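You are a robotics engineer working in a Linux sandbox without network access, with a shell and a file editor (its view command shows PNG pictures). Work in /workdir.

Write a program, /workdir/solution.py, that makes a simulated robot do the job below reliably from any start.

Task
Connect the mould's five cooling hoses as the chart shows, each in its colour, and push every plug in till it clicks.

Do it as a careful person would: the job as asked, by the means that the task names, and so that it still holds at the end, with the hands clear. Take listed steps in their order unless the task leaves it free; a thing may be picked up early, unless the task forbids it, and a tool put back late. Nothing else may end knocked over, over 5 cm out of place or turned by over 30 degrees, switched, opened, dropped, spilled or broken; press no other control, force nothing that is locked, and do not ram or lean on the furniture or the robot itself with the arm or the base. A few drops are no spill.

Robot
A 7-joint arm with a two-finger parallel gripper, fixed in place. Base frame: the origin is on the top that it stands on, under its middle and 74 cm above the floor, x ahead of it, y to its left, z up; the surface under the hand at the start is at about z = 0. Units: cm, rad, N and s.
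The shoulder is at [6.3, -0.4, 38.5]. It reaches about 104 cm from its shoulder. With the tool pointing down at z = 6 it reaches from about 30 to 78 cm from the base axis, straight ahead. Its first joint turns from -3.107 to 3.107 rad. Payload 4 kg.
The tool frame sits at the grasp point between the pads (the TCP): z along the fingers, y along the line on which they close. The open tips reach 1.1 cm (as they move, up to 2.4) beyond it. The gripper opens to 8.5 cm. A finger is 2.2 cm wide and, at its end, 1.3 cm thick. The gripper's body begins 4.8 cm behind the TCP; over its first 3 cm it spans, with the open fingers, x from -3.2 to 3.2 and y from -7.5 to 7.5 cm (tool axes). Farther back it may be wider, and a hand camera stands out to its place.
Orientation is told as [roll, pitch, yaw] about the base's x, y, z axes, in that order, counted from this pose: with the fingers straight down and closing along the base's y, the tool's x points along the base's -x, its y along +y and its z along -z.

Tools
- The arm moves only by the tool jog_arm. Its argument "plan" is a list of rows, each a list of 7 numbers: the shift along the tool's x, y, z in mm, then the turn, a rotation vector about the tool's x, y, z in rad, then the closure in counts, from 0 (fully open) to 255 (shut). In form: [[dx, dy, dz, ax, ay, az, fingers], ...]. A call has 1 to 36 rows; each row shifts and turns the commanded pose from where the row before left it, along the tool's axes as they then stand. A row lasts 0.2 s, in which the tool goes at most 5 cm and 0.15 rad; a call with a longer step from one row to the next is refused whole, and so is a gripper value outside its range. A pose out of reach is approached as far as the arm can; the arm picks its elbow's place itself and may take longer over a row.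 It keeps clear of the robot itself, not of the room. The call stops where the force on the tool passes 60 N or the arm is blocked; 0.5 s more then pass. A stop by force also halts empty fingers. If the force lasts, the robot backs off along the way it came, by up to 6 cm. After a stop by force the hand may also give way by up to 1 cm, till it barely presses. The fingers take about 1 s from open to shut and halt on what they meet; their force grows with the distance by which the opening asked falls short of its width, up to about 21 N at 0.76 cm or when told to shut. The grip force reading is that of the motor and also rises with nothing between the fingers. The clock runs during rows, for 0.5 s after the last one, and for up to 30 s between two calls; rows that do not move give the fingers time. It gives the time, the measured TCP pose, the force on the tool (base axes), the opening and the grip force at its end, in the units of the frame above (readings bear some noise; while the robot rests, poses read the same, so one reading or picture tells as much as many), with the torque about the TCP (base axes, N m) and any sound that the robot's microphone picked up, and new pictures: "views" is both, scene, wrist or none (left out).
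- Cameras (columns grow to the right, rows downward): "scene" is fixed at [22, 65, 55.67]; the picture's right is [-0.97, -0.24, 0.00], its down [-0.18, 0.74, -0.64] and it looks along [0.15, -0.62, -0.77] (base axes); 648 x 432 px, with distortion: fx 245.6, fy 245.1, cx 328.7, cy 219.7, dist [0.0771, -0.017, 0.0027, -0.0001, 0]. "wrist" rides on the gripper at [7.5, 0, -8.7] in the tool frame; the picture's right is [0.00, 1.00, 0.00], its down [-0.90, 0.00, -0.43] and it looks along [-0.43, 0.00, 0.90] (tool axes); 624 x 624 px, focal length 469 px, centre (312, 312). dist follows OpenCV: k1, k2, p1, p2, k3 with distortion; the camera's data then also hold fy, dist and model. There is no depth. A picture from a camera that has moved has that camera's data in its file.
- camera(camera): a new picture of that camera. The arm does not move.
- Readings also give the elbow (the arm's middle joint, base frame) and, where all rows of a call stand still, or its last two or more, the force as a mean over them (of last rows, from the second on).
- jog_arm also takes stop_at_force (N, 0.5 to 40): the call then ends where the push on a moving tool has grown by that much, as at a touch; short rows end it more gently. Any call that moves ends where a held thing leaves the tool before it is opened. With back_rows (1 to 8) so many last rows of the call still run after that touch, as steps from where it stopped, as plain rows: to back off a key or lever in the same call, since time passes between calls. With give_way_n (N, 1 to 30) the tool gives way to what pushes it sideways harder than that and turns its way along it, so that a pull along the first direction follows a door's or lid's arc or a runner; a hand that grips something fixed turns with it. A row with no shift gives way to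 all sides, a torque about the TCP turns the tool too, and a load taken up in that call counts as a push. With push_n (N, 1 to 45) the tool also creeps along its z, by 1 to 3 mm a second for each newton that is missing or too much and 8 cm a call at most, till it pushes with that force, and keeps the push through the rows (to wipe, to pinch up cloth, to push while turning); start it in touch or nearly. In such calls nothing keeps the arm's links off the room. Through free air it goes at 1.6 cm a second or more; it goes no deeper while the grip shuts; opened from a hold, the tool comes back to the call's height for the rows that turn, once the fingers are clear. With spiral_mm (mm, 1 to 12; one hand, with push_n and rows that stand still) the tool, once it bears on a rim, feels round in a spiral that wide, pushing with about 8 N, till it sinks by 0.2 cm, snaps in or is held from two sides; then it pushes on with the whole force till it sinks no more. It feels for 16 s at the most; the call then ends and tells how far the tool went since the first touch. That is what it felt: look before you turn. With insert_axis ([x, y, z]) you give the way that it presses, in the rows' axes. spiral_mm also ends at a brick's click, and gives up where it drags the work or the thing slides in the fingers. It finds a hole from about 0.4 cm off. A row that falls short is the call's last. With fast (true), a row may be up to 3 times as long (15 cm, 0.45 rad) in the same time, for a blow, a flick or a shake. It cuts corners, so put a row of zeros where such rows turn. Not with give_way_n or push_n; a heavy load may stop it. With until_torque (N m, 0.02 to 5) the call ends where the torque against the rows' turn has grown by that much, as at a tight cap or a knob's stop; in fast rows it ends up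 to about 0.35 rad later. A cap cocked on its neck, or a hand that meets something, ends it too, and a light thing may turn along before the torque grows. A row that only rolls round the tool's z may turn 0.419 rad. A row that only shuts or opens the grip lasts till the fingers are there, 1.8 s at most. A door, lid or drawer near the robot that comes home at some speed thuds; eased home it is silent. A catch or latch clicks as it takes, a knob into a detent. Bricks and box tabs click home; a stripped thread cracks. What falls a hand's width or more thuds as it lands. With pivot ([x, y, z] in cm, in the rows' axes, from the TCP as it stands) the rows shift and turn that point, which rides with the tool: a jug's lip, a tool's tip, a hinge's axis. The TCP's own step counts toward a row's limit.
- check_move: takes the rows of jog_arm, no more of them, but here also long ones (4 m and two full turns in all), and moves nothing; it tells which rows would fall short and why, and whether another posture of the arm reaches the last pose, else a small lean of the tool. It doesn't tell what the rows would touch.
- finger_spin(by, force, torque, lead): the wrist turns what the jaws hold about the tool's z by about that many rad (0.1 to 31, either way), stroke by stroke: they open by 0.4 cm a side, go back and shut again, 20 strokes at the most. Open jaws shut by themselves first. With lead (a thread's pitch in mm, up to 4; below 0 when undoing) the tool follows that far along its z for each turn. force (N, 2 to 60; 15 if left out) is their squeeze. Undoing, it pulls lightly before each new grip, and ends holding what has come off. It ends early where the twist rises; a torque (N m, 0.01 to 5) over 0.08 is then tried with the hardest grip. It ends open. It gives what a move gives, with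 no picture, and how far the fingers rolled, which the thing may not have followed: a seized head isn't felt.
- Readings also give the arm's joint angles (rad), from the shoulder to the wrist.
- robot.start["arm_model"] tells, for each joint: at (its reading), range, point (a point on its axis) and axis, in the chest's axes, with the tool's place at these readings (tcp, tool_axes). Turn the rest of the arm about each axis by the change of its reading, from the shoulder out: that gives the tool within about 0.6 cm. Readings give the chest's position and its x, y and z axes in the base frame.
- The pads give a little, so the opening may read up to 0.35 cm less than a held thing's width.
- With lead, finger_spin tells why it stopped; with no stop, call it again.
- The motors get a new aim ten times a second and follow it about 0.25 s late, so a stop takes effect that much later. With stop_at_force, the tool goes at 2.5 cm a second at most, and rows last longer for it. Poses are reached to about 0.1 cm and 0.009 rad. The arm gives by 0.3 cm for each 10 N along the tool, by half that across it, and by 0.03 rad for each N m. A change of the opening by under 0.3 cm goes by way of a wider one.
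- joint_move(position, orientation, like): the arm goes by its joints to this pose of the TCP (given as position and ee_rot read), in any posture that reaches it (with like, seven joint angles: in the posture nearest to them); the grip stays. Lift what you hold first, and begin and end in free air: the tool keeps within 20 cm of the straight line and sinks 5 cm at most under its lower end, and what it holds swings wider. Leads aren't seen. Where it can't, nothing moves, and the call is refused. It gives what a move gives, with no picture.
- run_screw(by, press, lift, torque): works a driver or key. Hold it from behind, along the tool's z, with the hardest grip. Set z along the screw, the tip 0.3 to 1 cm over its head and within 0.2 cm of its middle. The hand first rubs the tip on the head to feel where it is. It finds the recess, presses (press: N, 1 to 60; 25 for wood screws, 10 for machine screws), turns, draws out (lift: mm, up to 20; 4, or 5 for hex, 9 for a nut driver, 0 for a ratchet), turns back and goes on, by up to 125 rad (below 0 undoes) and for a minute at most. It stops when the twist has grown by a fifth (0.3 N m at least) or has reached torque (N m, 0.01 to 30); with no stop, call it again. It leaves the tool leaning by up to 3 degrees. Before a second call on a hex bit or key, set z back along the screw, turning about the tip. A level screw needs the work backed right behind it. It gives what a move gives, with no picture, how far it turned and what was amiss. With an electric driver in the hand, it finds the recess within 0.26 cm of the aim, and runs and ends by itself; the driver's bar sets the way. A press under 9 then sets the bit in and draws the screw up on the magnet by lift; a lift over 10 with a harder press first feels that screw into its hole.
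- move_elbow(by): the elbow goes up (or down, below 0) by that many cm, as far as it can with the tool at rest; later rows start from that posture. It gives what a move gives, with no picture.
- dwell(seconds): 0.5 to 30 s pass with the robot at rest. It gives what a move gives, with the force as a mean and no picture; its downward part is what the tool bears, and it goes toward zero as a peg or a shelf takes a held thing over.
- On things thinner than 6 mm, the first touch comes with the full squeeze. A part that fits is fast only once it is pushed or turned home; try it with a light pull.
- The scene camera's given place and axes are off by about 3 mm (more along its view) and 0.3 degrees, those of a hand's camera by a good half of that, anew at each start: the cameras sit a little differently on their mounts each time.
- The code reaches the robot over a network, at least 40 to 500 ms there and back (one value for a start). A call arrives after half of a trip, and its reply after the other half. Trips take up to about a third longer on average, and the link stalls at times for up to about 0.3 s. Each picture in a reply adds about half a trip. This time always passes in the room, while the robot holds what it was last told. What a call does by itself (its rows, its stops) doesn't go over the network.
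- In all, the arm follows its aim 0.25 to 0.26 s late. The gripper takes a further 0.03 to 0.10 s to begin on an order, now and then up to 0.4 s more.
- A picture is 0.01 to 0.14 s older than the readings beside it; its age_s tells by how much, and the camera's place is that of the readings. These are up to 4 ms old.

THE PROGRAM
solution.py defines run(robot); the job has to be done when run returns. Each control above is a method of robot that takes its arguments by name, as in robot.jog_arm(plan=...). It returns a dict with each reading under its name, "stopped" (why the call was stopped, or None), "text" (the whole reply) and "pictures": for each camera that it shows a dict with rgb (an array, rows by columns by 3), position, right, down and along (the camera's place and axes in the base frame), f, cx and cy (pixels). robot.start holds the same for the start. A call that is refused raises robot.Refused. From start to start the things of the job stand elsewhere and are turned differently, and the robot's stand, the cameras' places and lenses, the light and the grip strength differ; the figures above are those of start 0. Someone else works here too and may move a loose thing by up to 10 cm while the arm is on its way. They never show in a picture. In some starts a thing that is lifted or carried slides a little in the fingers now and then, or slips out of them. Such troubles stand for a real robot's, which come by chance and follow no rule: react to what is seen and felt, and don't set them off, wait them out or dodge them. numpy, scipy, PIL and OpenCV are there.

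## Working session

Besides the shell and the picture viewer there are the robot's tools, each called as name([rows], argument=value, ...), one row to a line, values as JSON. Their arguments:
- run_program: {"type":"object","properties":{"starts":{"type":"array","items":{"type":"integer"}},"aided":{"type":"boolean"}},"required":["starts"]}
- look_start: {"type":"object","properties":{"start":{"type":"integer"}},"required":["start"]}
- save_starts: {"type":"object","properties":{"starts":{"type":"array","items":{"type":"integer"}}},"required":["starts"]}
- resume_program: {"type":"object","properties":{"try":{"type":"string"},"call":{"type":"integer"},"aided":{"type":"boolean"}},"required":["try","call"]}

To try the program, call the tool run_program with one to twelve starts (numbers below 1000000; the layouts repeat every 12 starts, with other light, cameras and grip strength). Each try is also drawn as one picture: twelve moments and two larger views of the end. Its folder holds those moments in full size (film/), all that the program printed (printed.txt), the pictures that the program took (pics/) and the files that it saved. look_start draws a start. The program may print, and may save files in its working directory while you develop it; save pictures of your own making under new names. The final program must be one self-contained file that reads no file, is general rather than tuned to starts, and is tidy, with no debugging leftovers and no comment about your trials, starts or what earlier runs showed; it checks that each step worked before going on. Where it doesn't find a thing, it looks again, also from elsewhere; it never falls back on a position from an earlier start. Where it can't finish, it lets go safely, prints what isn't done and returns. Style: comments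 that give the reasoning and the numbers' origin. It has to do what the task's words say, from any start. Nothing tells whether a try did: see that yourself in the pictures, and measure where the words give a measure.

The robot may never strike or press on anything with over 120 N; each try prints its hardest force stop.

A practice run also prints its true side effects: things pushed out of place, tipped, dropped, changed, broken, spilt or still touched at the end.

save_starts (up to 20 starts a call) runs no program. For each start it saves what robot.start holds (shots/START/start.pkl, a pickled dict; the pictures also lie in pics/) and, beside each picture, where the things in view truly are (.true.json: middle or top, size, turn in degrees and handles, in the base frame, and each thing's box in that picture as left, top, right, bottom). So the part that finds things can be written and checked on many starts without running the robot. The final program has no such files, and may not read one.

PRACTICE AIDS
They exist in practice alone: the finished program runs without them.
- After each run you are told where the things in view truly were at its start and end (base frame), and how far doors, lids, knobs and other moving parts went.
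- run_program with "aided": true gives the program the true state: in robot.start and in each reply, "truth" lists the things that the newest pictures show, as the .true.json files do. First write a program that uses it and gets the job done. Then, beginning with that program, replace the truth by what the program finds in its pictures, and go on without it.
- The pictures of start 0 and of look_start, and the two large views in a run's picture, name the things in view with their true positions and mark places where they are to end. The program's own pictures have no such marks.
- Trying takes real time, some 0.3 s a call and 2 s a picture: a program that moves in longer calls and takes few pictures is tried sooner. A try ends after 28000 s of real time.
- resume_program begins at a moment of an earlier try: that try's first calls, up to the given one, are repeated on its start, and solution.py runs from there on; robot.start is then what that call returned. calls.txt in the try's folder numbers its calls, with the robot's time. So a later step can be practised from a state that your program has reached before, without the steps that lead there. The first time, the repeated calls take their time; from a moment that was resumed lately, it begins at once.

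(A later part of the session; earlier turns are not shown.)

```bash
cd /workdir; cat dev/p8_job.py; cat dev/p5_hold.py
```

```text
# ---------------------------------------------------------------- the work

class Job:
    """Carries out the chosen moves and checks each step of them."""

    PATIENCE = 9  # moves in a row that seat no plug
    ON_SLEEVE = (1.25, 1.66)  # a held sleeve reads 1.4 to 1.55 cm; more is the hex or a plug gripped askew

    def __init__(self, robot):
        self.arm = Arm(robot)
        self.station = Station(self.arm)
        self.chooser = Chooser(self.station)
        self.taken = None  # for what is in the fingers: the Pose at which it was taken, and its Planner

    def work(self):
        """Look, choose and move, till the pictures of a last look leave no socket empty."""
        arm, station = self.arm, self.station
        arm.line(arm.p + 8 * UP, step=4)  # well above everything, before the joints are moved
        views = station.find()
        # The most plugs seated so far, the rounds since, and those in a row that failed or found no move.
        most = idle = troubles = vain = 0
        while idle < self.PATIENCE:
            move = None
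            try:
                station.survey(views, widely=troubles > 1)
                if not station.undone():
                    return
                move = self.chooser.choose()
                (self.connect if isinstance(move, Connect) else self.shift)(move)
                troubles = vain = 0
            except (Stuck, arm.robot.Refused) as trouble:
                troubles, vain = troubles + 1, 0 if move else vain + 1
                if vain >= 3:  # three looks in a row have shown nothing to try
                    raise
                if isinstance(trouble, Caught):
                    self.chooser.catches[move.hose.colour] += 1
                print(f"Looking again: {trouble}.")
                log('TROUBLE', trouble); log_scene(self)
                self.let_go()
            idle, most = (0 if len(station.home) > most else idle + 1), max(most, len(station.home))
            views = None
        raise Stuck("the work doesn't get on")

    def grip(self, p, R, slack, openings):
        """Come in along the fingers to within slack of a pose, shut them, and check what they hold."""
        arm = self.arm
        # A hose that is brushed pushes back with a few newtons; more is something hard.
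        arm.line(p - 3 * R[:, 2], R, stop_at_force=12)
        if not arm.stopped:
            arm.line(p, R, step=0.35, rest=1, stop_at_force=8)
        if not arm.stopped and norm(p - arm.p) > 0.07:
            arm.nudge(p - arm.p, stop_at_force=8)
        log('  at grip', arm.R.T @ (arm.p - p), arm.stopped)
        if norm(p - arm.p) > slack:
            raise Stuck("something is in the fingers' way")
        arm.fingers(0)
        log('  opening', arm.opening)
        if not openings[0] < arm.opening < openings[1]:
            raise Stuck("the fingers didn't close on what they were to take")

    def shift(self, move):
        """Take a hose and lay it down elsewhere."""
        arm = self.arm
        log('SHIFT', move.hose.colour)
        self.chooser.misses.append(("shift", move.hold.p))
        arm.fingers(READY)
        arm.travel(way_in(self.station.planner(READY), move.hold))
        self.grip(move.hold.p, move.hold.R, 1.2, (0.5, 1.9))  # the hose reads 0.65 cm, a hex 1.8
        way = self.chooser.way_over(move, arm.q)
        if not way:
            raise NoWay("there is no clear way for the hose")
        self.carry(move.hose, *way, by_feel=True)
        for pose in move.descent[1:]:
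            log_scene(self)
            arm.draw(*pose)
        arm.line(move.drop.p, move.drop.R, step=1.0, stop_at_force=6)
        self.release()
        self.rise()

    def carry(self, hose, planner, lift, find, by_feel=False):
        """Lift what the fingers hold and take it along a Route; always by feel if it was caught before."""
        arm = self.arm
        self.taken = (Pose(arm.p, arm.R, arm.q), planner)
        arm.draw(arm.p + lift)
        return arm.travel(find, by_feel or self.chooser.catches[hose.colour] > 0)

    def release(self):
        """Open a little, so as to catch nothing beside the fingers, and draw them back."""
        arm = self.arm
        self.taken = None
        arm.fingers(READY + 0.5)
        arm.line(arm.p - 7 * arm.R[:, 2])

    def connect(self, move):
        """Take a plug, carry it to its socket and seat it."""
        arm, station, hose, end, name = self.arm, self.station, move.hose, move.end, move.name
        log('CONNECT', hose.colour, end, name, 'price %.1f risk %.1f lean %.0f' % (move.price, move.risk, math.degrees(move.lean)))
        self.chooser.misses.append(("connect", hose.plugs[end].at(2.7)))
        held = self.take(move)
        carriage = Carriage(station, hose, end, name, held)
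        start = carriage.start(arm.q)
        if not start:
            raise NoWay(f"there is no clear way to socket {name}")
        way = self.carry(hose, carriage.planner, start[0], carriage.route).index
        for posture in carriage.legs[way, 1:]:
            arm.read(arm.robot.dwell(seconds=2.0))  # the hanging hose swings to its side
            arm.follow(np.linspace(arm.q, posture, 5))
        outward, fall = -unit(arm.R[:, 2] * [1, 1, 0]), carriage.falls[way]
        log('  side %.0f fall %.0f' % tuple(np.degrees(wrap(bearing(np.array([outward, fall])) - station.yaw))))
        self.seat(self.check_held(held), held, name)
        log_scene(self)
        station.home.add(name)
        self.chooser.misses.clear()
        self.chooser.catches[hose.colour] = min(1, self.chooser.catches[hose.colour])
        plug = seated(hose.colour, name, station.sockets)
        station.hoses.remove(hose)
        station.hoses.append(guessed([hose.plugs[0], plug]) if hose.seated else drooping(plug, fall))
        self.release()
        # The hose may lie on the hand, which therefore leaves level, and to the side away from it;
        # but always somewhat to the front, since the arches stand behind.
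        aside = (outward * (fall @ outward) - fall) / max(0.3, norm(np.cross(fall, outward)))
        way, front = outward + 0.2 * UP + 0.9 * aside, station.axes[:, 1]
        self.withdraw(10, way + max(0.0, 0.4 - way @ front) * front)
        self.rise()
        log_scene(self)

    def rise(self):
        """Take the hand up from among the hoses, by feel. If it is held back it has one on it,
        and goes down again to draw out to the front or to a side first."""
        arm, (along, front, _) = self.arm, self.station.axes.T
        for way in (front, front - 2 * along, front + 2 * along, None):
            low = arm.p
            self.withdraw(22, UP + 0.4 * front, stop_at_force=6)
            log('  leave', self.station.local(low), self.station.local(arm.p), bool(arm.stopped))
            if "force" not in (arm.stopped or ""):
                return
            log('HELD BACK'); log_scene(self)
            arm.line(low)
            if way is not None:
                self.withdraw(12, way, stop_at_force=12)
        raise Stuck("a hose lies on the hand")

    def withdraw(self, length, liked, **options):
        """Move the hand straight by a length, the clearest way near the liked one."""
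        way = self.station.planner(self.arm.opening).way_out(self.arm.q, length, liked)
        if way:
            self.arm.line(self.arm.p + way[0], **options)

    def take(self, move):
        """Measure a plug from two places near it, grip it, and give its pose in the tool's frame."""
        arm, station, (p, R, q), plug = self.arm, self.station, move.hold, move.hose.plugs[move.end]
        roll, back = (grid.ravel() for grid in np.meshgrid([0.45, -0.45, 0.28, -0.28], [9.0, 14.0]))
        rolled = spin(roll[:, None] * plug.axis)
        aside = plug.back + rolled @ (p - plug.back) - back[:, None] * (rolled @ R[:, 2])
        planner, views = station.planner(READY), []
        arm.fingers(READY)
        with contextlib.suppress(NoWay):  # one picture will do, if less well
            arm.travel(lambda start: planner.route(start, aside, rolled @ R, 0.1 * back - 3 * np.abs(roll), q))
            views.append(station.picture())
        arm.travel(way_in(planner, move.hold))
        views.append(station.picture())
        seen = fit_plug(views, plug, FINE)
        log_plug(self, 'close', seen, plug, views)
        # From afar a plug is placed to within 1 cm. One that is much farther off has been moved.
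        if seen.score < 0.4 or seen.apart(plug) > 1.8:
            raise Stuck("the plug isn't where it was")
        # Measured from so near, the plug's place needs less to spare than when the hold was chosen.
        ps, Rs, price, _ = plug_holds(station.room(move.hose, plug.at(2.7)), seen, [move.lean], grace=0.12)
        if not len(ps) or norm(turn_between(R, Rs)).min() > 0.5:
            raise Stuck("the plug lies too tight")
        best = (price + 8 * norm(turn_between(R, Rs))).argmin()
        self.grip(ps[best], Rs[best], 0.6, self.ON_SLEEVE)
        return centred(seen.in_tool(arm.p, arm.R))

    def check_held(self, held):
        """The held plug as it sits now: it may have slid."""
        arm = self.arm
        view = self.station.picture(fingers_hide=False)
        seen = fit_held(view, held.moved(arm.p, arm.R), arm.R)
        log_plug(self, 'held', seen, held.moved(arm.p, arm.R), [view])
        if arm.opening < 1.1 or seen.score < 0.3:
            raise Stuck("the plug has slipped out of the fingers")
        seen = seen.in_tool(arm.p, arm.R)
        # Farther off, the pads would bear on the sleeve's taper or with their edge, and let it pivot.
        if norm(seen.at(2.2) - held.at(2.2)) > 0.65:
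            raise Stuck("the plug has slid in the fingers")
        return seen

    def tip(self, held, name):
        """Where the held plug's tip is, counted from a socket's mouth."""
        return self.arm.p + self.arm.R @ held.at(PLUG_LENGTH) - self.station.sockets[name]

    def push(self, length, force):
        """Straight down, in rows of 1 mm so as to stop gently. Tells whether the catch was heard."""
        arm = self.arm
        arm.line(arm.p - length * UP, step=0.1, stop_at_force=force)
        log('  push', force, self.station.local(arm.p), arm.heard, bool(arm.stopped))
        return "snap" in arm.heard

    def enter(self, seen, proper, name, R):
        """Poke lightly till the tip sinks into the socket. Tells whether it has clicked already."""
        arm, held, inward = self.arm, centred(seen), unit(R[:, 2] * [1, 1, 0])
        arm.line(self.station.sockets[name] + 1.5 * UP - R @ held.at(PLUG_LENGTH), R, step=1.5)
        # The picture and the grip tell the tip's place about equally well, and least well along
        # the fingers. Each poke goes where the bore most likely is, given those that missed.
        spots = np.stack(np.meshgrid(*[np.linspace(-0.8, 0.8, 33)] * 2), -1).reshape(-1, 2)
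        odds = (1 + norm(spots / [0.3, 0.15]) ** 2) ** -2
        middle = R @ (held.at(PLUG_LENGTH) - (seen.at(PLUG_LENGTH) + proper.at(PLUG_LENGTH)) / 2)
        spots = middle * [1, 1, 0] + spots @ np.array([inward, np.cross(UP, inward)])

        def tip():
            return self.tip(held, name)

        def drawn_in(at):  # the socket's lead-in takes a tip that is 0.2 cm off
            return ramp(norm((spots - at[..., None, :])[..., :2]), 0.26, 0.14)

        catchment = drawn_in(spots)
        for _ in range(14):  # so many pokes cover the socket's face
            aim = spots[(catchment @ odds).argmax()] + 0.4 * UP
            if tip()[2] < 0.2:
                arm.line(arm.p + (0.4 - tip()[2]) * UP, R, step=0.6)
            arm.line(arm.p + aim - tip(), R, step=0.6)
            arm.nudge((aim - tip()) * [1, 1, 0])
            clicked = self.push(1.5, 9)
            log('  poke', tip())
            if clicked or tip()[2] < -0.45:  # deeper than the lead-in and the tip's error together
                return clicked
            odds *= 1 - 0.95 * drawn_in(tip())
        raise Stuck(f"the plug didn't find socket {name}")

    def seat(self, seen, proper, name):
        """Push the held plug into its socket till it clicks, and try it.

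        seen is the plug as the last picture shows it in the fingers, proper as they took it."""
        arm, held, inward = self.arm, centred(seen), bearing(self.arm.R[None, :, 2])
        clicked = self.enter(seen, proper, name, stood_up(held, inward)[0])
        # The catch takes at 13 to 17 N. More is no use once the fingers have slid down the plug.
        clicked = clicked or self.push(2.4, 20)
        clicked = clicked or (self.tip(held, name)[2] > -DEPTH - 0.8 and self.push(2.4, 32))
        if not clicked:
            # It jams if it sits askew in the fingers. The socket holds it upright while they take it anew.
            depth, R = min(-self.tip(held, name)[2], 1.0), stood_up(proper, inward)[0]
            arm.fingers(READY)
            p = self.station.sockets[name] - depth * UP - R @ proper.at(PLUG_LENGTH)
            arm.line(p, R, step=0.3, rest=1, stop_at_force=8)
            arm.fingers(0)
            log('  regrip', arm.opening)
            gripped = self.ON_SLEEVE[0] < arm.opening < self.ON_SLEEVE[1]
            if not (gripped and (self.push(2.4, 20) or self.push(2.4, 32))):
                raise Stuck(f"the plug didn't click in socket {name}")
        # A locked plug holds the hand back; a loose one comes out with under 2 N.
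        # The first 1.5 cm may go into easing the push.
        arm.line(arm.p + 3 * UP, step=0.1, stop_at_force=5)
        log('  pull', self.tip(held, name), arm.heard, arm.stopped)
        if not arm.stopped or arm.opening < 1.1:
            raise Stuck(f"the plug isn't locked in socket {name}")
        # The click may come 0.2 cm before the hex is down, and that last bit goes as stiffly as the catch.
        # Pads that have slid 0.3 cm down the plug would land on the socket, so they take it higher up.
        slid = -DEPTH - self.tip(held, name)[2]
        if slid > 0.25:
            arm.fingers(READY)
            arm.nudge((slid + 0.1) * UP, stop_at_force=8)
            arm.fingers(0)
            log('  regrip', arm.opening)
        self.push(1.5, 25)

    def let_go(self):
        """Lay what is held back where it was taken, open the fingers and take the hand away."""
        arm = self.arm
        if self.taken and arm.opening > 0.4:
            (p, R, q), planner = self.taken
            with contextlib.suppress(Stuck):
                if any(norm(arm.p - at) < 5 for at in self.station.sockets.values()):
                    arm.line(arm.p + 3 * UP, step=0.3, stop_at_force=8)  # out of the socket first
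                    if arm.stopped:
                        raise Stuck("the plug is held fast")
                if norm(arm.p - p) > 10:
                    arm.travel(lambda start: planner.route(start, p[None] + 8 * UP, R[None], near=q))
                arm.line(p + 0.3 * UP, R, step=1.0, stop_at_force=6)
        self.taken = None
        if arm.closure == 255:
            arm.fingers(READY + 0.5)
        if arm.p[2] < ARCH_TOP:
            self.withdraw(8, -arm.R[:, 2], stop_at_force=15)
        if arm.p[2] < ARCH_TOP:
            with contextlib.suppress(Stuck):
                self.rise()


def run(robot):
    job = Job(robot)
    try:
        job.work()
    except (Stuck, robot.Refused) as trouble:
        print(f"Giving up: {trouble}.")
        log('GIVING UP', trouble)
        job.let_go()
    for colour, one, other in job.station.undone():
        print(f"Not done: the {colour} hose from {one} to {other}.")
    log('END', sorted(job.station.home), 'cpu %.0f' % time.process_time())

# ---------------------------------------------------------------- ways to hold

# The pads are 2.2 cm wide and end 2.35 cm beyond the TCP when nearly shut. On a leaning
# hand this corner of them is the one that reaches down round a plug.
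PAD_CORNER = np.array([-1.1, 0.0, 2.35])
READY = 2.3  # the opening on the way in: 0.4 cm to spare on each side of a sleeve
PLUG_GRIP, HOSE_GRIP = 2 * SLEEVE_RADIUS, 2 * HOSE_RADIUS
LEANS = np.radians([45, 35, 55, 25, 12, 0])  # of the fingers towards the tip, from square on
ROLLS = np.radians(np.r_[0:360:15, -6, 6])  # round the plug, from straight above


def holds(room, points, axes, leans, rolls, deepest):
    """Tool poses that put the pads on a round thing at one of the points, clear of what it lies on.

    Gives the poses, and for each its point's index, its lean and how far the pads reach
    past the thing's axis."""
    index, lean, roll = (grid.ravel() for grid in np.meshgrid(np.arange(len(points)), leans, rolls))
    axis, cos, sin = axes[index], np.cos(lean)[:, None], np.sin(lean)[:, None]
    below = across(-UP + [1e-3, 0, 0], axis)
    inward = below * np.cos(roll)[:, None] + np.cross(axis, below) * np.sin(roll)[:, None]
    x, z = axis * cos - inward * sin, axis * sin + inward * cos
    R = np.stack([x, np.cross(z, x), z], -1)
    # The pads' other corner may lead by 1.5 cm at most, or it would land on the socket, and
    # where they touch the plug by 0.85 cm, or they would bear on its hex.
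    touching = np.minimum(2.2 * cos, 0.75 * cos / np.maximum(sin, 1e-3))
    p = points[index] + axis * np.minimum(0, np.minimum(1.5 - 2.2 * cos, 0.85 - touching)) - R @ PAD_CORNER
    corners = np.array([(x, y * (READY / 2 + 1.3), PAD_CORNER[2]) for x in (-1.1, 1.1) for y in (-1, 1)])
    corners, steep = place(corners, p, R), np.maximum(-inward[:, 2], 1e-3)
    # The pads stop 0.13 cm short of what is below, since poses are reached to 0.1 cm.
    depth = np.minimum(deepest, (corners[..., 2].min(1) - 0.13) / steep)
    depth += np.minimum(0, room.distance(corners + (inward * depth[:, None])[:, None]).min(1) - 0.13) / steep
    fits = depth > 0.2
    return (p + inward * depth[:, None])[fits], R[fits], index[fits], lean[fits], depth[fits]


def crowding(room, p, R, grace=0.0):
    """A price for what is near the hand as it comes in along its fingers; infinite if it can't.

    grace is taken off the gaps that are needed."""
    fingers = finger_balls(READY)
    between = np.array([(x, y, z, 0.5) for x in (-0.5, 0.5) for y in (-0.6, 0.6) for z in (0.7, 1.7)])
    balls = np.r_[between, fingers, HAND_BALLS]
    pads = balls[:, 3] < 0.7
    centres = place(balls, p[:, None] - np.array([[0.0], [1.2], [3.0], [7.0]]) * R[:, None, :, 2], R[:, None])
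    # The pads are placed to a millimetre or two, and are meant to come down to the bench.
    hard = np.minimum(room.distance(centres) + 0.45 * pads, centres[..., 2] + 0.9 * pads)
    hard = (hard - balls[:, 3]).min((1, 2))
    soft = room.hose_gap(centres, balls[:, 3]).min(1)
    # The hand may brush a hose aside, but the pads mustn't land on one or take it in.
    pinched, brushed = soft[:, pads].min(1), soft[:, ~pads].min(1)
    price = 2 * np.maximum(0, 1.2 - hard) + 4 * np.maximum(0, 0.4 - pinched) + np.maximum(0, 0.8 - brushed)
    return np.where((hard + grace > 0.3) & (pinched + grace > -0.15) & (brushed + grace > -2.0), price, np.inf)


def plug_holds(room, plug, leans=LEANS, rolls=ROLLS, grace=0.0):
    """The clear holds on a plug's sleeve that let it be stood in a socket, the best first."""
    p, R, _, lean, depth = holds(room, plug.at(2.2)[None], plug.axis[None], leans, rolls, 0.7)
    # At 45 degrees the hand clears the bench when taking the plug and the block when seating it.
    price = crowding(room, p, R, grace) + 5 * np.maximum(0, 0.6 - depth) + 2 * np.abs(lean - LEANS[0])
    order = [i for i in np.argsort(price) if price[i] < np.inf and depth[i] + grace > 0.35]
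    return p[order], R[order], price[order], lean[order]


def centred(held):
    """A plug in the tool's frame, brought into the plane between the pads as they do."""
    return Plug(held.colour, held.back * [1, 0, 1], held.axis * [1, 0, 1])


def stood_up(held, headings):
    """The tool's axes that point a held plug down, the fingers towards each of the headings."""
    inward = across(UP, held.axis)
    own = np.column_stack([held.axis, inward, np.cross(held.axis, inward)])
    flat = heading(headings)
    return np.stack([0 * flat - UP, flat, np.cross(-UP, flat)], -1) @ own.T
```

```bash
cd /workdir; cat dev/p6_station.py; cat dev/p1_geom.py
```

```text
# ---------------------------------------------------------------- the station

class Station:
    """The mould and the manifold, found and measured, and the hoses round them as last seen."""

    # Camera places and what they aim at, in the mould's frame: two from the front and two from
    # above. The hoses run along u, so it is this difference that tells their height.
    VIEWS = (((-26, 33, 44), (-20, 8, 6)), ((-27, 3, 55), (-22, 11, 4)),
             ((5, 3, 55), (2, 11, 4)), ((5, 33, 44), (0, 8, 6)))
    MORE_VIEWS = (((22, 16, 48), (14, 6, 4)), ((-10, -10, 54), (-8, -4, 6)), ((-36, 20, 56), (-34, 8, 4)))
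    # The bores show dark, and so can be measured, from 15 to 35 degrees off their axis.
    SOCKET_VIEWS = (((0, 17, 38), (-3, 0, 10)), ((-14, 3, 41), (-12, 0, 9)), ((-21, 16, 36), (-22, 0, 8)),
                    ((12, 8, 40), (0, 0, 10)), ((-32, 10, 38), (-22, 0, 8)))
    # Where to look for the mould: a turn from the hand's first bearing, and a distance within reach.
    LOOKOUTS = ((0, 45), (-0.5, 55), (0.5, 55), (0, 70), (-1, 50), (1, 50), (-1.4, 45), (1.4, 45), (0, 30))

    def __init__(self, arm):
        self.arm = arm
        self.mount = Mount(arm, arm.robot.start["pictures"]["wrist"])
        self.fixed = robot_room()
        self.blocks = Room()  # the big things among those, which hide what lies behind them
        self.origin, self.axes, self.yaw = np.zeros(3), np.eye(3), 0.0
        self.sockets, self.hoses = {}, []
        self.home = set()  # the sockets whose plugs have clicked in
        self.edge = 0.0  # the bench is known to reach this far to the front

    def world(self, uvz):
        return self.origin + np.asarray(uvz, float) @ self.axes.T

    def local(self, points):
        return (points - self.origin) @ self.axes

    def room(self, without=None, near=None):
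        """The room with the hoses in it, but for one of them or its part near a point."""
        bodies = [np.zeros((0, 4))]
        for hose in self.hoses:
            body = hose.body()
            if hose is not without:
                bodies.append(body)
            elif near is not None:
                bodies.append(body[norm(body[:, :3] - near) > 8])
        room = Room(self.fixed.boxes, np.concatenate(bodies))
        for name in self.home:
            room.add(self.sockets[name] + 2 * UP, (0, 0, 1.3), radius=HEX_RADIUS)
        return room

    def planner(self, opening, without=None, held=None, tether=None):
        return Planner(self.arm.kin, self.room(without), self.axes[:, 1], opening, held, tether)

    def picture(self, fingers_hide=True):
        picture = self.arm.robot.camera(camera="wrist")["pictures"]["wrist"]
        view = View(picture, self.mount, self.arm.opening if fingers_hide else None)
        view.hide_behind(self.blocks.boxes)
        return view

    def look(self, eye, target, rolls=None):
        """A picture from near eye, as a list; it is empty if the arm can't get there."""
        outward = unit(eye * [1, 1, 0])
        side = np.cross(UP, outward)
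        # The place may be out of reach or too near the robot, so others round it will do, at a price.
        shifts = np.array([0 * UP, 7 * outward, -7 * outward, -14 * outward, 8 * unit(eye - target),
                           11 * side, -11 * side])
        rolls = np.arange(8) * math.pi / 4 if rolls is None else rolls
        shift, roll = np.repeat(shifts, len(rolls), 0), np.tile(rolls, len(shifts))
        p, R = self.mount.poses(eye + shift, target, heading(self.yaw + roll))
        planner = self.planner(WIDE)
        try:
            self.arm.travel(lambda start: planner.route(start, p, R, 0.03 * norm(shift) ** 2))
        except NoWay:
            log('no way to look from', self.local(eye))
            return []
        # Wide open, the fingers leave most of the picture free. Only up here can they catch no hose.
        if self.arm.opening < WIDE - 0.5:
            self.arm.fingers(WIDE)
        return [self.picture()]

    def sweep(self, places):
        """Pictures from places in the mould's frame, beginning at the nearer end."""
        nearest = min(places, places[::-1], key=lambda order: norm(self.world(order[0][0]) - self.arm.p))
        return [view for eye, target in nearest for view in self.look(self.world(eye), self.world(target))]

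    def lookouts(self):
        """The first picture, then others all round. The eye stays high above where the hand began."""
        yield View(self.arm.robot.start["pictures"]["wrist"], self.mount, WIDE)
        first = bearing(np.array(self.arm.robot.start["position"]))
        for turn, radius in self.LOOKOUTS:
            # The wall's place isn't known yet, so the arm mustn't go round behind its foot.
            self.fixed, self.blocks = robot_room(), Room()
            self.fixed.add(-60 * heading(first), (30, 150, 150), first)
            with contextlib.suppress(Stuck):
                yield from self.look(45 * heading(first + turn / 3) + 66 * UP, radius * heading(first + turn))

    def find(self):
        """Look round till the pattern of the sockets shows and can be measured; give the pictures."""
        for view in self.lookouts():
            pose, score = sight_station(view)
            log('sighting %.2f' % score, np.array(pose))
            if score > 0.61:  # the mould's six sockets alone would fit either way round
                with contextlib.suppress(Stuck):
                    return self.measure(pose)
        raise Stuck("the mould wasn't found")

    def measure(self, mould):
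        """From a rough pose of the mould, measure the sockets and the camera's mount; give the pictures."""
        manifold = (*(mould[:2] + MANIFOLD_U * heading(mould[2])[:2]), mould[2])
        self.furnish(mould, manifold)
        views = self.sweep(self.VIEWS)
        if not views:
            raise NoWay("the arm can't get to where it sees the sockets")
        mould, manifold = sight_block(views, MOULD, mould), sight_block(views, MANIFOLD, manifold)
        for count, (eye, target) in enumerate(self.SOCKET_VIEWS, 1):
            # Different rolls tell the camera's mounting error from the blocks' places.
            views += self.look(self.world(eye), self.world(target), 2.1 * count + np.array([0, 0.7, -0.7]))
            if count >= 3:
                error, *poses, sockets, fitting = calibrate(views, mould, manifold)
                # Six sightings give four times the readings that a block's pose has unknowns.
                if all(sum(name in block for name in fitting) >= 6 for block in (MOULD, MANIFOLD)):
                    self.mount.error, self.sockets = error, sockets
                    self.furnish(*poses)
                    return views
        raise Stuck("the sockets couldn't be measured")

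    def furnish(self, mould, manifold):
        """Put the blocks into the room. Their sizes are measured with the hand camera."""
        self.origin, self.yaw, self.axes = np.r_[mould[:2], 0], mould[2], spin(UP * mould[2])
        room = self.fixed = robot_room()
        room.add(self.world((0.7, 0, 4.15)), (11.7, 5.6, 4.15), self.yaw)
        room.add(np.r_[manifold[:2], 2.9], (5.6, 5.0, 2.9), manifold[2])
        self.blocks = Room(room.boxes[:1] + room.boxes[-2:])
        for u in (-9.9, 11.3):
            room.add(self.world((u, 0, 4.2)), (1.1, 6.6, 4.2), self.yaw)  # the end plates
        room.add(self.world((-11.5, 0, 4.2)), (0.6, 3, 3), self.yaw)  # the locating ring
        room.add(self.world((-2.5, 5.9, 5.5)), (3.5, 0.4, 1.2), self.yaw)  # the latch
        room.add(np.r_[manifold[:2], 0.4], (7.5, 5.6, 0.4), manifold[2])  # the manifold's foot
        for at in {**block_sockets(MOULD, mould), **block_sockets(MANIFOLD, manifold)}.values():
            room.add(at - 2 * UP, (0.4, 0.4, 1.4), self.yaw, radius=0.6)
        # The chart, 42 cm wide and 27 high, stands loose somewhere behind the mould.
        room.add(self.world((15, -25, 14)), (30, 18, 15), self.yaw)
        room.add(self.world((0, -60, 50)), (150, 17, 60), self.yaw)  # the wall

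    def undone(self):
        """The chart's lines that still lack a plug."""
        return [line for line in CHART if not self.home.issuperset(line[1:])]

    def due(self):
        """The hoses that may come next, each with its empty sockets: one that is begun comes first."""
        begun = [line for line in CHART if len(self.home.intersection(line)) == 1]
        stages = ([line for line in stage if self.home.isdisjoint(line)] for stage in STAGES)
        return [(hose, [name for name in names if name not in self.home])
                for colour, *names in begun or next(filter(None, stages), []) for hose in self.hoses
                if hose.colour == colour and hose.seated < 2
                and self.home.intersection(names) == {hose.plugs[0].socket} - {None}]

    def survey(self, views=None, widely=False):
        """Trace all hoses: from more places if one is missing, from nearer if the next isn't plain."""
        views, before = views or self.sweep(self.VIEWS), self.hoses
        if not widely and len(views) > 2:
            self.read(views, before)
        if widely or len(views) <= 2 or len(self.hoses) < len(CHART):
            views += self.sweep(self.MORE_VIEWS)
            if len(views) < 2:
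                raise NoWay("the arm can't get to where it sees the hoses")
            self.read(views, before)
        # From either side, a plug shows against the bench rather than against the dark mould.
        for ways in (((-1, 0.5, 1.2), (1, 0.5, 1.2)), ((0, 1, 1), (0, -0.2, 1))):
            hoses = [hose for hose, _ in self.due()]
            if not hoses or any(hose.plain for hose in hoses):
                break
            hose = min(hoses, key=lambda hose: hose.price)
            spot = hose.line[min(len(hose.line) - 1, round(hose.shown * len(hose.line)) + 3)]
            for way in unit(ways) @ self.axes.T:
                views += self.look(spot + 34 * way, spot)
            self.read(views, before)

    def read(self, views, before):
        """Find the hoses in pictures, and check that no socket has lost its plug."""
        for name in sorted(self.home):
            if sum(find_bore(view, self.sockets[name], 0.3) is not None for view in views) >= 2:
                print(f"Socket {name} is empty again.")
                self.home.remove(name)
        for view in views:
            view.hide_behind(self.blocks.boxes)
            trail_maps(view)
        # The coloured lines that feed the manifold come from the wall, where no loose hose can lie.
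        self.hoses = [hose for hose in find_hoses(views, self.blocks, self.sockets, self.home, before)
                      if hose.seated or self.local(hose.line)[:, 1].min() > -22]
        self.edge = max([self.edge] + [v for hose in self.hoses if hose.plain
                                       for _, v, z in self.local(hose.line) if abs(z) < 1])
        self.pile(views)
        log_hoses(self, views)

    def pile(self, views):
        """Note which hose lies under which."""
        loose = [hose for hose in self.hoses if not hose.seated and hose.price < SURE + 0.1]
        for hose in self.hoses:
            hose.under = [(other, point) for other in loose if other is not hose
                          for point in lying_on(views, hose, other)]

    def beneath(self, hose):
        """The hoses on which a loose one lies, each with the point where it does."""
        return [(other, point) for other in self.hoses for upper, point in other.under if upper is hose]

    def astray(self, hose):
        """Whether a hose's free part lies over or behind the blocks, whose fronts are at v = 5 to 6."""
        return self.local(hose.spine()[-6 * hose.seated:])[:, 1].min() < 3

    def tidy(self, hose):
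        """Whether a hose is plainly seen, stretched out, in front of the blocks and across no other."""
        return hose.plain and not (hose.curled or self.astray(hose) or hose.under or self.beneath(hose))
"""Connect the mould's five cooling hoses as the chart shows.

The hand camera finds the sockets, the plugs and the run of each hose, anew before
every move. A plug is taken with the fingers leaning towards its tip, so that it can
be stood upright over its socket with the hose leaving freely behind it. It is pushed
in till it clicks and then tried with a light pull. A hose whose plugs can't be taken
as they lie is first laid down elsewhere.

Units are cm, rad and N. Holds and ways are compared by a "price": one unit is about
1.7 rad of joint travel, or 0.5 cm less room for the hand than is wanted. The weights
in a price only rank what is possible; what would collide has an infinite price.
"""
import contextlib
import itertools
import math
from collections import Counter, namedtuple

import cv2
import numpy as np
from scipy.optimize import least_squares
from scipy.spatial import cKDTree
from scipy.spatial.transform import Rotation

# ---------------------------------------------------------------- the job

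# The lines printed on the chart, in working order. The hand works from the bench's front, so
# the hoses of the back row go in first, then the one that crosses the rows, then the front row.
STAGES = ((("blue", "B", "3"), ("red", "D", "5")),
          (("red", "C", "2"),),
          (("blue", "A", "6"), ("black", "4", "1")))
CHART = [line for stage in STAGES for line in stage]
COLOURS = ("red", "blue", "black")

# Sizes of the parts, measured with the hand camera.
HOSE_LENGTH = {"red": 50.0, "blue": 42.0, "black": 26.0}  # between the plugs
HOSE_RADIUS = 0.4
# With one plug seated, the hose arches over and the other plug comes to rest about this far
# from it, dipping by this angle. It follows from the hose's length and stiffness.
TAIL = {"red": (40.0, 0.0), "blue": (31.0, 0.4), "black": (15.0, 1.5)}
ARCH_TOP = 28.0  # about the height to which a connected hose rises
PLUG_LENGTH, SLEEVE_END, HEX_END = 5.4, 3.1, 4.0  # counted from the hose's end
SLEEVE_RADIUS, HEX_RADIUS, NIPPLE_RADIUS = 0.75, 0.85, 0.4
BORE_RADIUS, SOCKET_RADIUS = 0.42, 1.0
# Socket mouths in their block's frame: u along the bench away from the manifold,
# v across it to the front, z over the bench.
MOULD = {"5": (-5.5, -2.8, 10.3), "3": (0.5, -2.8, 10.3), "2": (5.5, -2.8, 10.3),
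         "6": (-5.5, 2.8, 10.3), "4": (0.5, 2.8, 10.3), "1": (5.5, 2.8, 10.3)}
MANIFOLD = {"D": (-2.8, -2.8, 7.8), "B": (2.8, -2.8, 7.8),
            "C": (-2.8, 2.8, 7.8), "A": (2.8, 2.8, 7.8)}

UP = np.array([0.0, 0.0, 1.0])
FINGERS_DOWN = np.diag([-1.0, 1.0, -1.0])  # the tool's axes at roll = pitch = yaw = 0
WIDE = 8.5  # the gripper's full opening


class Stuck(Exception):
    """A step can't be done from here; the message says which."""


class NoWay(Stuck):
    """The arm can't get to a place; it hasn't run into anything."""


class Caught(Stuck):
    """A held hose doesn't come along."""


def unit(v):
    v = np.asarray(v, float)
    return v / (np.linalg.norm(v, axis=-1, keepdims=True) + 1e-12)


def norm(v):
    return np.linalg.norm(v, axis=-1)


def dot(a, b):
    return np.sum(np.multiply(a, b), axis=-1)


def across(v, axis):
    """The unit vector along the part of v that is square to the axis."""
    return unit(v - axis * dot(v, axis)[..., None])


def square_to(axis):
    """Two unit vectors square to the axis and to each other."""
    helper = np.where(np.abs(axis[..., 2:]) < 0.9, UP, [1.0, 0.0, 0.0])
    first = unit(np.cross(helper, axis))
    return first, np.cross(axis, first)


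def carrying(a, b):
    """The rotations that take the directions a to b, and what is level beside them to level."""
    return np.stack([b, *square_to(b)], -1) @ np.stack([a, *square_to(a)], -2)


def spin(vector):
    return Rotation.from_rotvec(vector).as_matrix()


def turn_between(R0, R1):
    """The rotation vector, in base axes, that takes R0 to R1."""
    return Rotation.from_matrix(R1 @ np.swapaxes(R0, -1, -2)).as_rotvec()


def heading(angle):
    return np.stack([np.cos(angle), np.sin(angle), np.zeros_like(angle)], -1)


def bearing(v):
    return np.arctan2(v[..., 1], v[..., 0])


def wrap(angle):
    return (angle + math.pi) % (2 * math.pi) - math.pi


def resample(line, step):
    """Points along a polyline, at most step apart."""
    s = np.r_[0, np.cumsum(norm(np.diff(line, axis=0)))]
    t = np.linspace(0, s[-1], max(2, int(math.ceil(s[-1] / step)) + 1))
    return np.stack([np.interp(t, s, c) for c in np.transpose(line)], -1)
```

```bash
cd /workdir; cat /tmp/w.py; python3 /tmp/w.py 47 49; cat dev/sm.sh; sh dev/sm.sh 049
```

```text
exec(open('/workdir/dev/fake.py').read())
import sys
log = lambda *a: None
for run in map(int, sys.argv[1:]):
  for d in sorted(glob.glob('/workdir/runs/%03d_start*' % run), key=lambda d: int(d.split('start')[1]) % 12):
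    n = int(d.split('start')[1]); k = 0; sh = []
    for l in open(d + '/log.txt'):
        if l.startswith('survey '): k = int(l.split()[1]); sh = []
        if l.startswith('  shift'): sh.append(l)
        if l.startswith('SHIFT') and n % 12 != 9:
            last = [x for x in sh if x.split()[1] == l.split()[1]][-1]
            if 'haul' not in last: continue
            st0 = job_at(run, n, k); st = st0.station; s2 = job_at(run, n, k + 1).station
            was = st.world(np.array(last.split('[')[1].split(']')[0].split(), float))
            X = min([h for h in st.hoses if h.colour == l.split()[1] and not h.seated], key=lambda h: norm(h.spine() - was).min())
            m = st0.chooser.shift(X); i = norm(X.spine() - m.hold.p).argmin(); t = X.tangents()[i] * (1 if 2 * i < len(X.spine()) else -1)
            tt = m.hold.R.T @ t; th = (m.drop.R @ unit(tt * [1, 0, 1])) @ st.axes; to = st.local(m.drop.p)
            C = [h for h in s2.hoses if h.colour == X.colour and not h.seated]; out = ''
            if C:
                X2 = min(C, key=lambda h: norm(s2.local(h.spine()) - to).min()); S = s2.local(X2.spine()); far = S[norm(S - to).argmax()]; out = 'free end dv %+.1f' % (far[1] - to[1])
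            print(n, X.colour, 'same %.1f' % norm(m.hold.p - was), 'i', i, 'askew %.2f' % math.asin(tt[1]), 'dir in pads', th, 'pads y', m.drop.R[:, 1] @ st.axes, out, flush=True)
133 red same 0.0 i 6 askew 0.03 dir in pads [1.   0.   0.04] pads y [ 0.  1. -0.] free end dv +9.4
133 black same 0.0 i 5 askew 0.00 dir in pads [ 1. -0. -0.] pads y [ 0. -1.  0.] 
135 black same 0.0 i 1 askew 0.50 dir in pads [-0.88  0.48  0.01] pads y [-0.48 -0.88  0.01] free end dv +5.4
137 red same 0.0 i 2 askew -0.00 dir in pads [-1. -0. -0.] pads y [ 0. -1.  0.] free end dv -1.9
137 black same 0.0 i 2 askew -0.00 dir in pads [ 1.  0. -0.] pads y [ 0. -1.  0.] free end dv +0.0
138 red same 0.0 i 32 askew -0.00 dir in pads [-1. -0. -0.] pads y [-0.  1. -0.] free end dv +1.9
139 blue same 0.0 i 3 askew -0.02 dir in pads [1.   0.   0.03] pads y [ 0. -1.  0.] free end dv -0.4
140 black same 0.0 i 0 askew -0.50 dir in pads [ 0.88  0.48 -0.  ] pads y [-0.48  0.88 -0.  ] free end dv +6.3
143 blue same 0.0 i 26 askew -0.10 dir in pads [ 1.   -0.   -0.01] pads y [ 0.  1. -0.] free end dv +0.9
145 red same 0.0 i 4 askew 0.00 dir in pads [ 1.  0. -0.] pads y [-0.  1. -0.] free end dv +5.2
133 red same 0.0 i 31 askew 0.02 dir in pads [1.   0.   0.03] pads y [ 0.  1. -0.] free end dv +10.2
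147 black same 0.0 i 1 askew 0.50 dir in pads [-0.88  0.48 -0.01] pads y [-0.48 -0.88  0.01] free end dv +5.2
149 red same 0.0 i 4 askew -0.03 dir in pads [-1.    0.    0.04] pads y [ 0. -1.  0.] free end dv -1.0
149 black same 0.0 i 18 askew 0.00 dir in pads [ 1.  0. -0.] pads y [ 0. -1.  0.] free end dv -0.1
150 red same 0.0 i 32 askew 0.00 dir in pads [-1.  0. -0.] pads y [-0. -1.  0.] free end dv +1.6
151 blue same 0.0 i 27 askew -0.00 dir in pads [1. 0. 0.] pads y [-0.  1. -0.] free end dv +3.9
152 black same 0.0 i 0 askew -0.50 dir in pads [0.88 0.48 0.  ] pads y [-0.48  0.88  0.  ] 
155 blue same 0.0 i 26 askew -0.11 dir in pads [1.   0.   0.08] pads y [ 0.  1. -0.] free end dv +0.6
# one line per try: sm.sh run
for d in /workdir/runs/$1_start*; do echo -n "${d##*start}: "; awk '/^CONNECT/{printf " %s/%s:", $4, $10} /^  push/{printf "%s", ($2==9?"p":$2==20?"P":$2==10?"":"X"); if ($0 ~ /snap/) printf "!"} /^  regrip/{printf "R"} /^SHIFT/{printf " shift-%s", $2} /^HELD/{printf "<HB>"} /^  shift.*haul/{h=1} /^SHIFT/{if(h)printf "(H)"; h=0} /^HEARD/{printf "<%s>", $2} /^STOPPED/{printf "<S>"} /^TROUBLE/{printf "(T)"}' $d/log.txt; echo; done
133:  D/45:pP!X 5/12:pP!X shift-red(H) B/45:pP!X 3/45:pP!X C/25:pP!X 2/25:pP!X A/45:pP!X 6/35:pP!X shift-black 1/55:pP!X 4/45:pP!X
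144:  3/45:pP!X B/45:pP!X 5/45:pP!X D/45:ppP!X 2/12:pPX!X C/35:pP!X 6/45:pP!X A/45:pP!X shift-black 1/45:pP!X 4/45:pP!X
145:  D/45:pP!RX 5/25:pP!X shift-red(H) B/45:pP!X 3/45:(T) shift-blue 3/45:pP!X C/25:pP!RX 2/12:pP!X A/45:pP!X 6/45:pP!X shift-black 1/55:pP!X 4/45:pP!X
146:  5/45:pP!X shift-red D/35:pP!X 3/55:pP!RX B/45:pP!X 2/35:pP!X C/45:pP!X A/45:pP!X 6/45:pP!X shift-black 1/45:pP!X 4/45:pP!X
147:  3/45:pP!X B/45:pP!X 5/45:pP!X shift-red D/35:pP!X 2/45:pP!X C/12:pP!X shift-black(H) 1/45:pP!X 4/45:pP!X A/35:pP!X shift-blue 6/45:pP!X
148:  B/45:pP!RX shift-blue 3/45:pP!X D/45:pP!X 5/35:pP!X 2/35:pP!X C/25:pP!X A/45:pP!X 6/45:pP!X 1/12:pP!X 4/55:pPX!X
149:  3/45:pP!X B/45:pP!X D/12:pP!X 5/45:pP!X shift-red(H) 2/45:pP!X C/25:pP!X shift-black(H) 1/45:pP!X 4/45:pP!X 6/35:pP!X A/55:pP!X
150:  5/45:pP!X shift-red shift-red D/35:pP!RX B/45:pP!X 3/35:pP!X shift-red(H) C/45:pP!X shift-red 2/45:pP!X 1/25:pP!X 4/45:pP!X 6/45:pP!X A/35:pppP!X
151:  B/45:pP!X 3/45:pP!X shift-blue(H) D/45:pP!X shift-red 5/35:pP!X C/45:pP!X 2/25:ppP!X A/45:pP!X 6/45:pP!X shift-black 1/45:pP!X 4/45:ppP!X
152:  5/45:pP!X D/45:pP!X 3/45:pP!X B/45:pP!X shift-black(H)<thud><thud> 2/45:pP!X C/25:pP!X 6/45:pP!X A/45:pP!X(T)(T)
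154:  3/45:pP!X B/45:pP!X 5/45:pP!X D/45:pP!X C/35:pPX!X shift-red 2/45:pP!X 6/45:pP!X A/45:pP!X 1/45:pppP!X 4/55:pP!X
155:  shift-blue(H) B/45:pP!X 3/35:pP!X 5/45:pP!X D/45:pP!X 2/25:pP!X C/25:pP!X 6/45:pP!X A/45:pP!X shift-black 4/35:pP!X 1/45:pP!X
```

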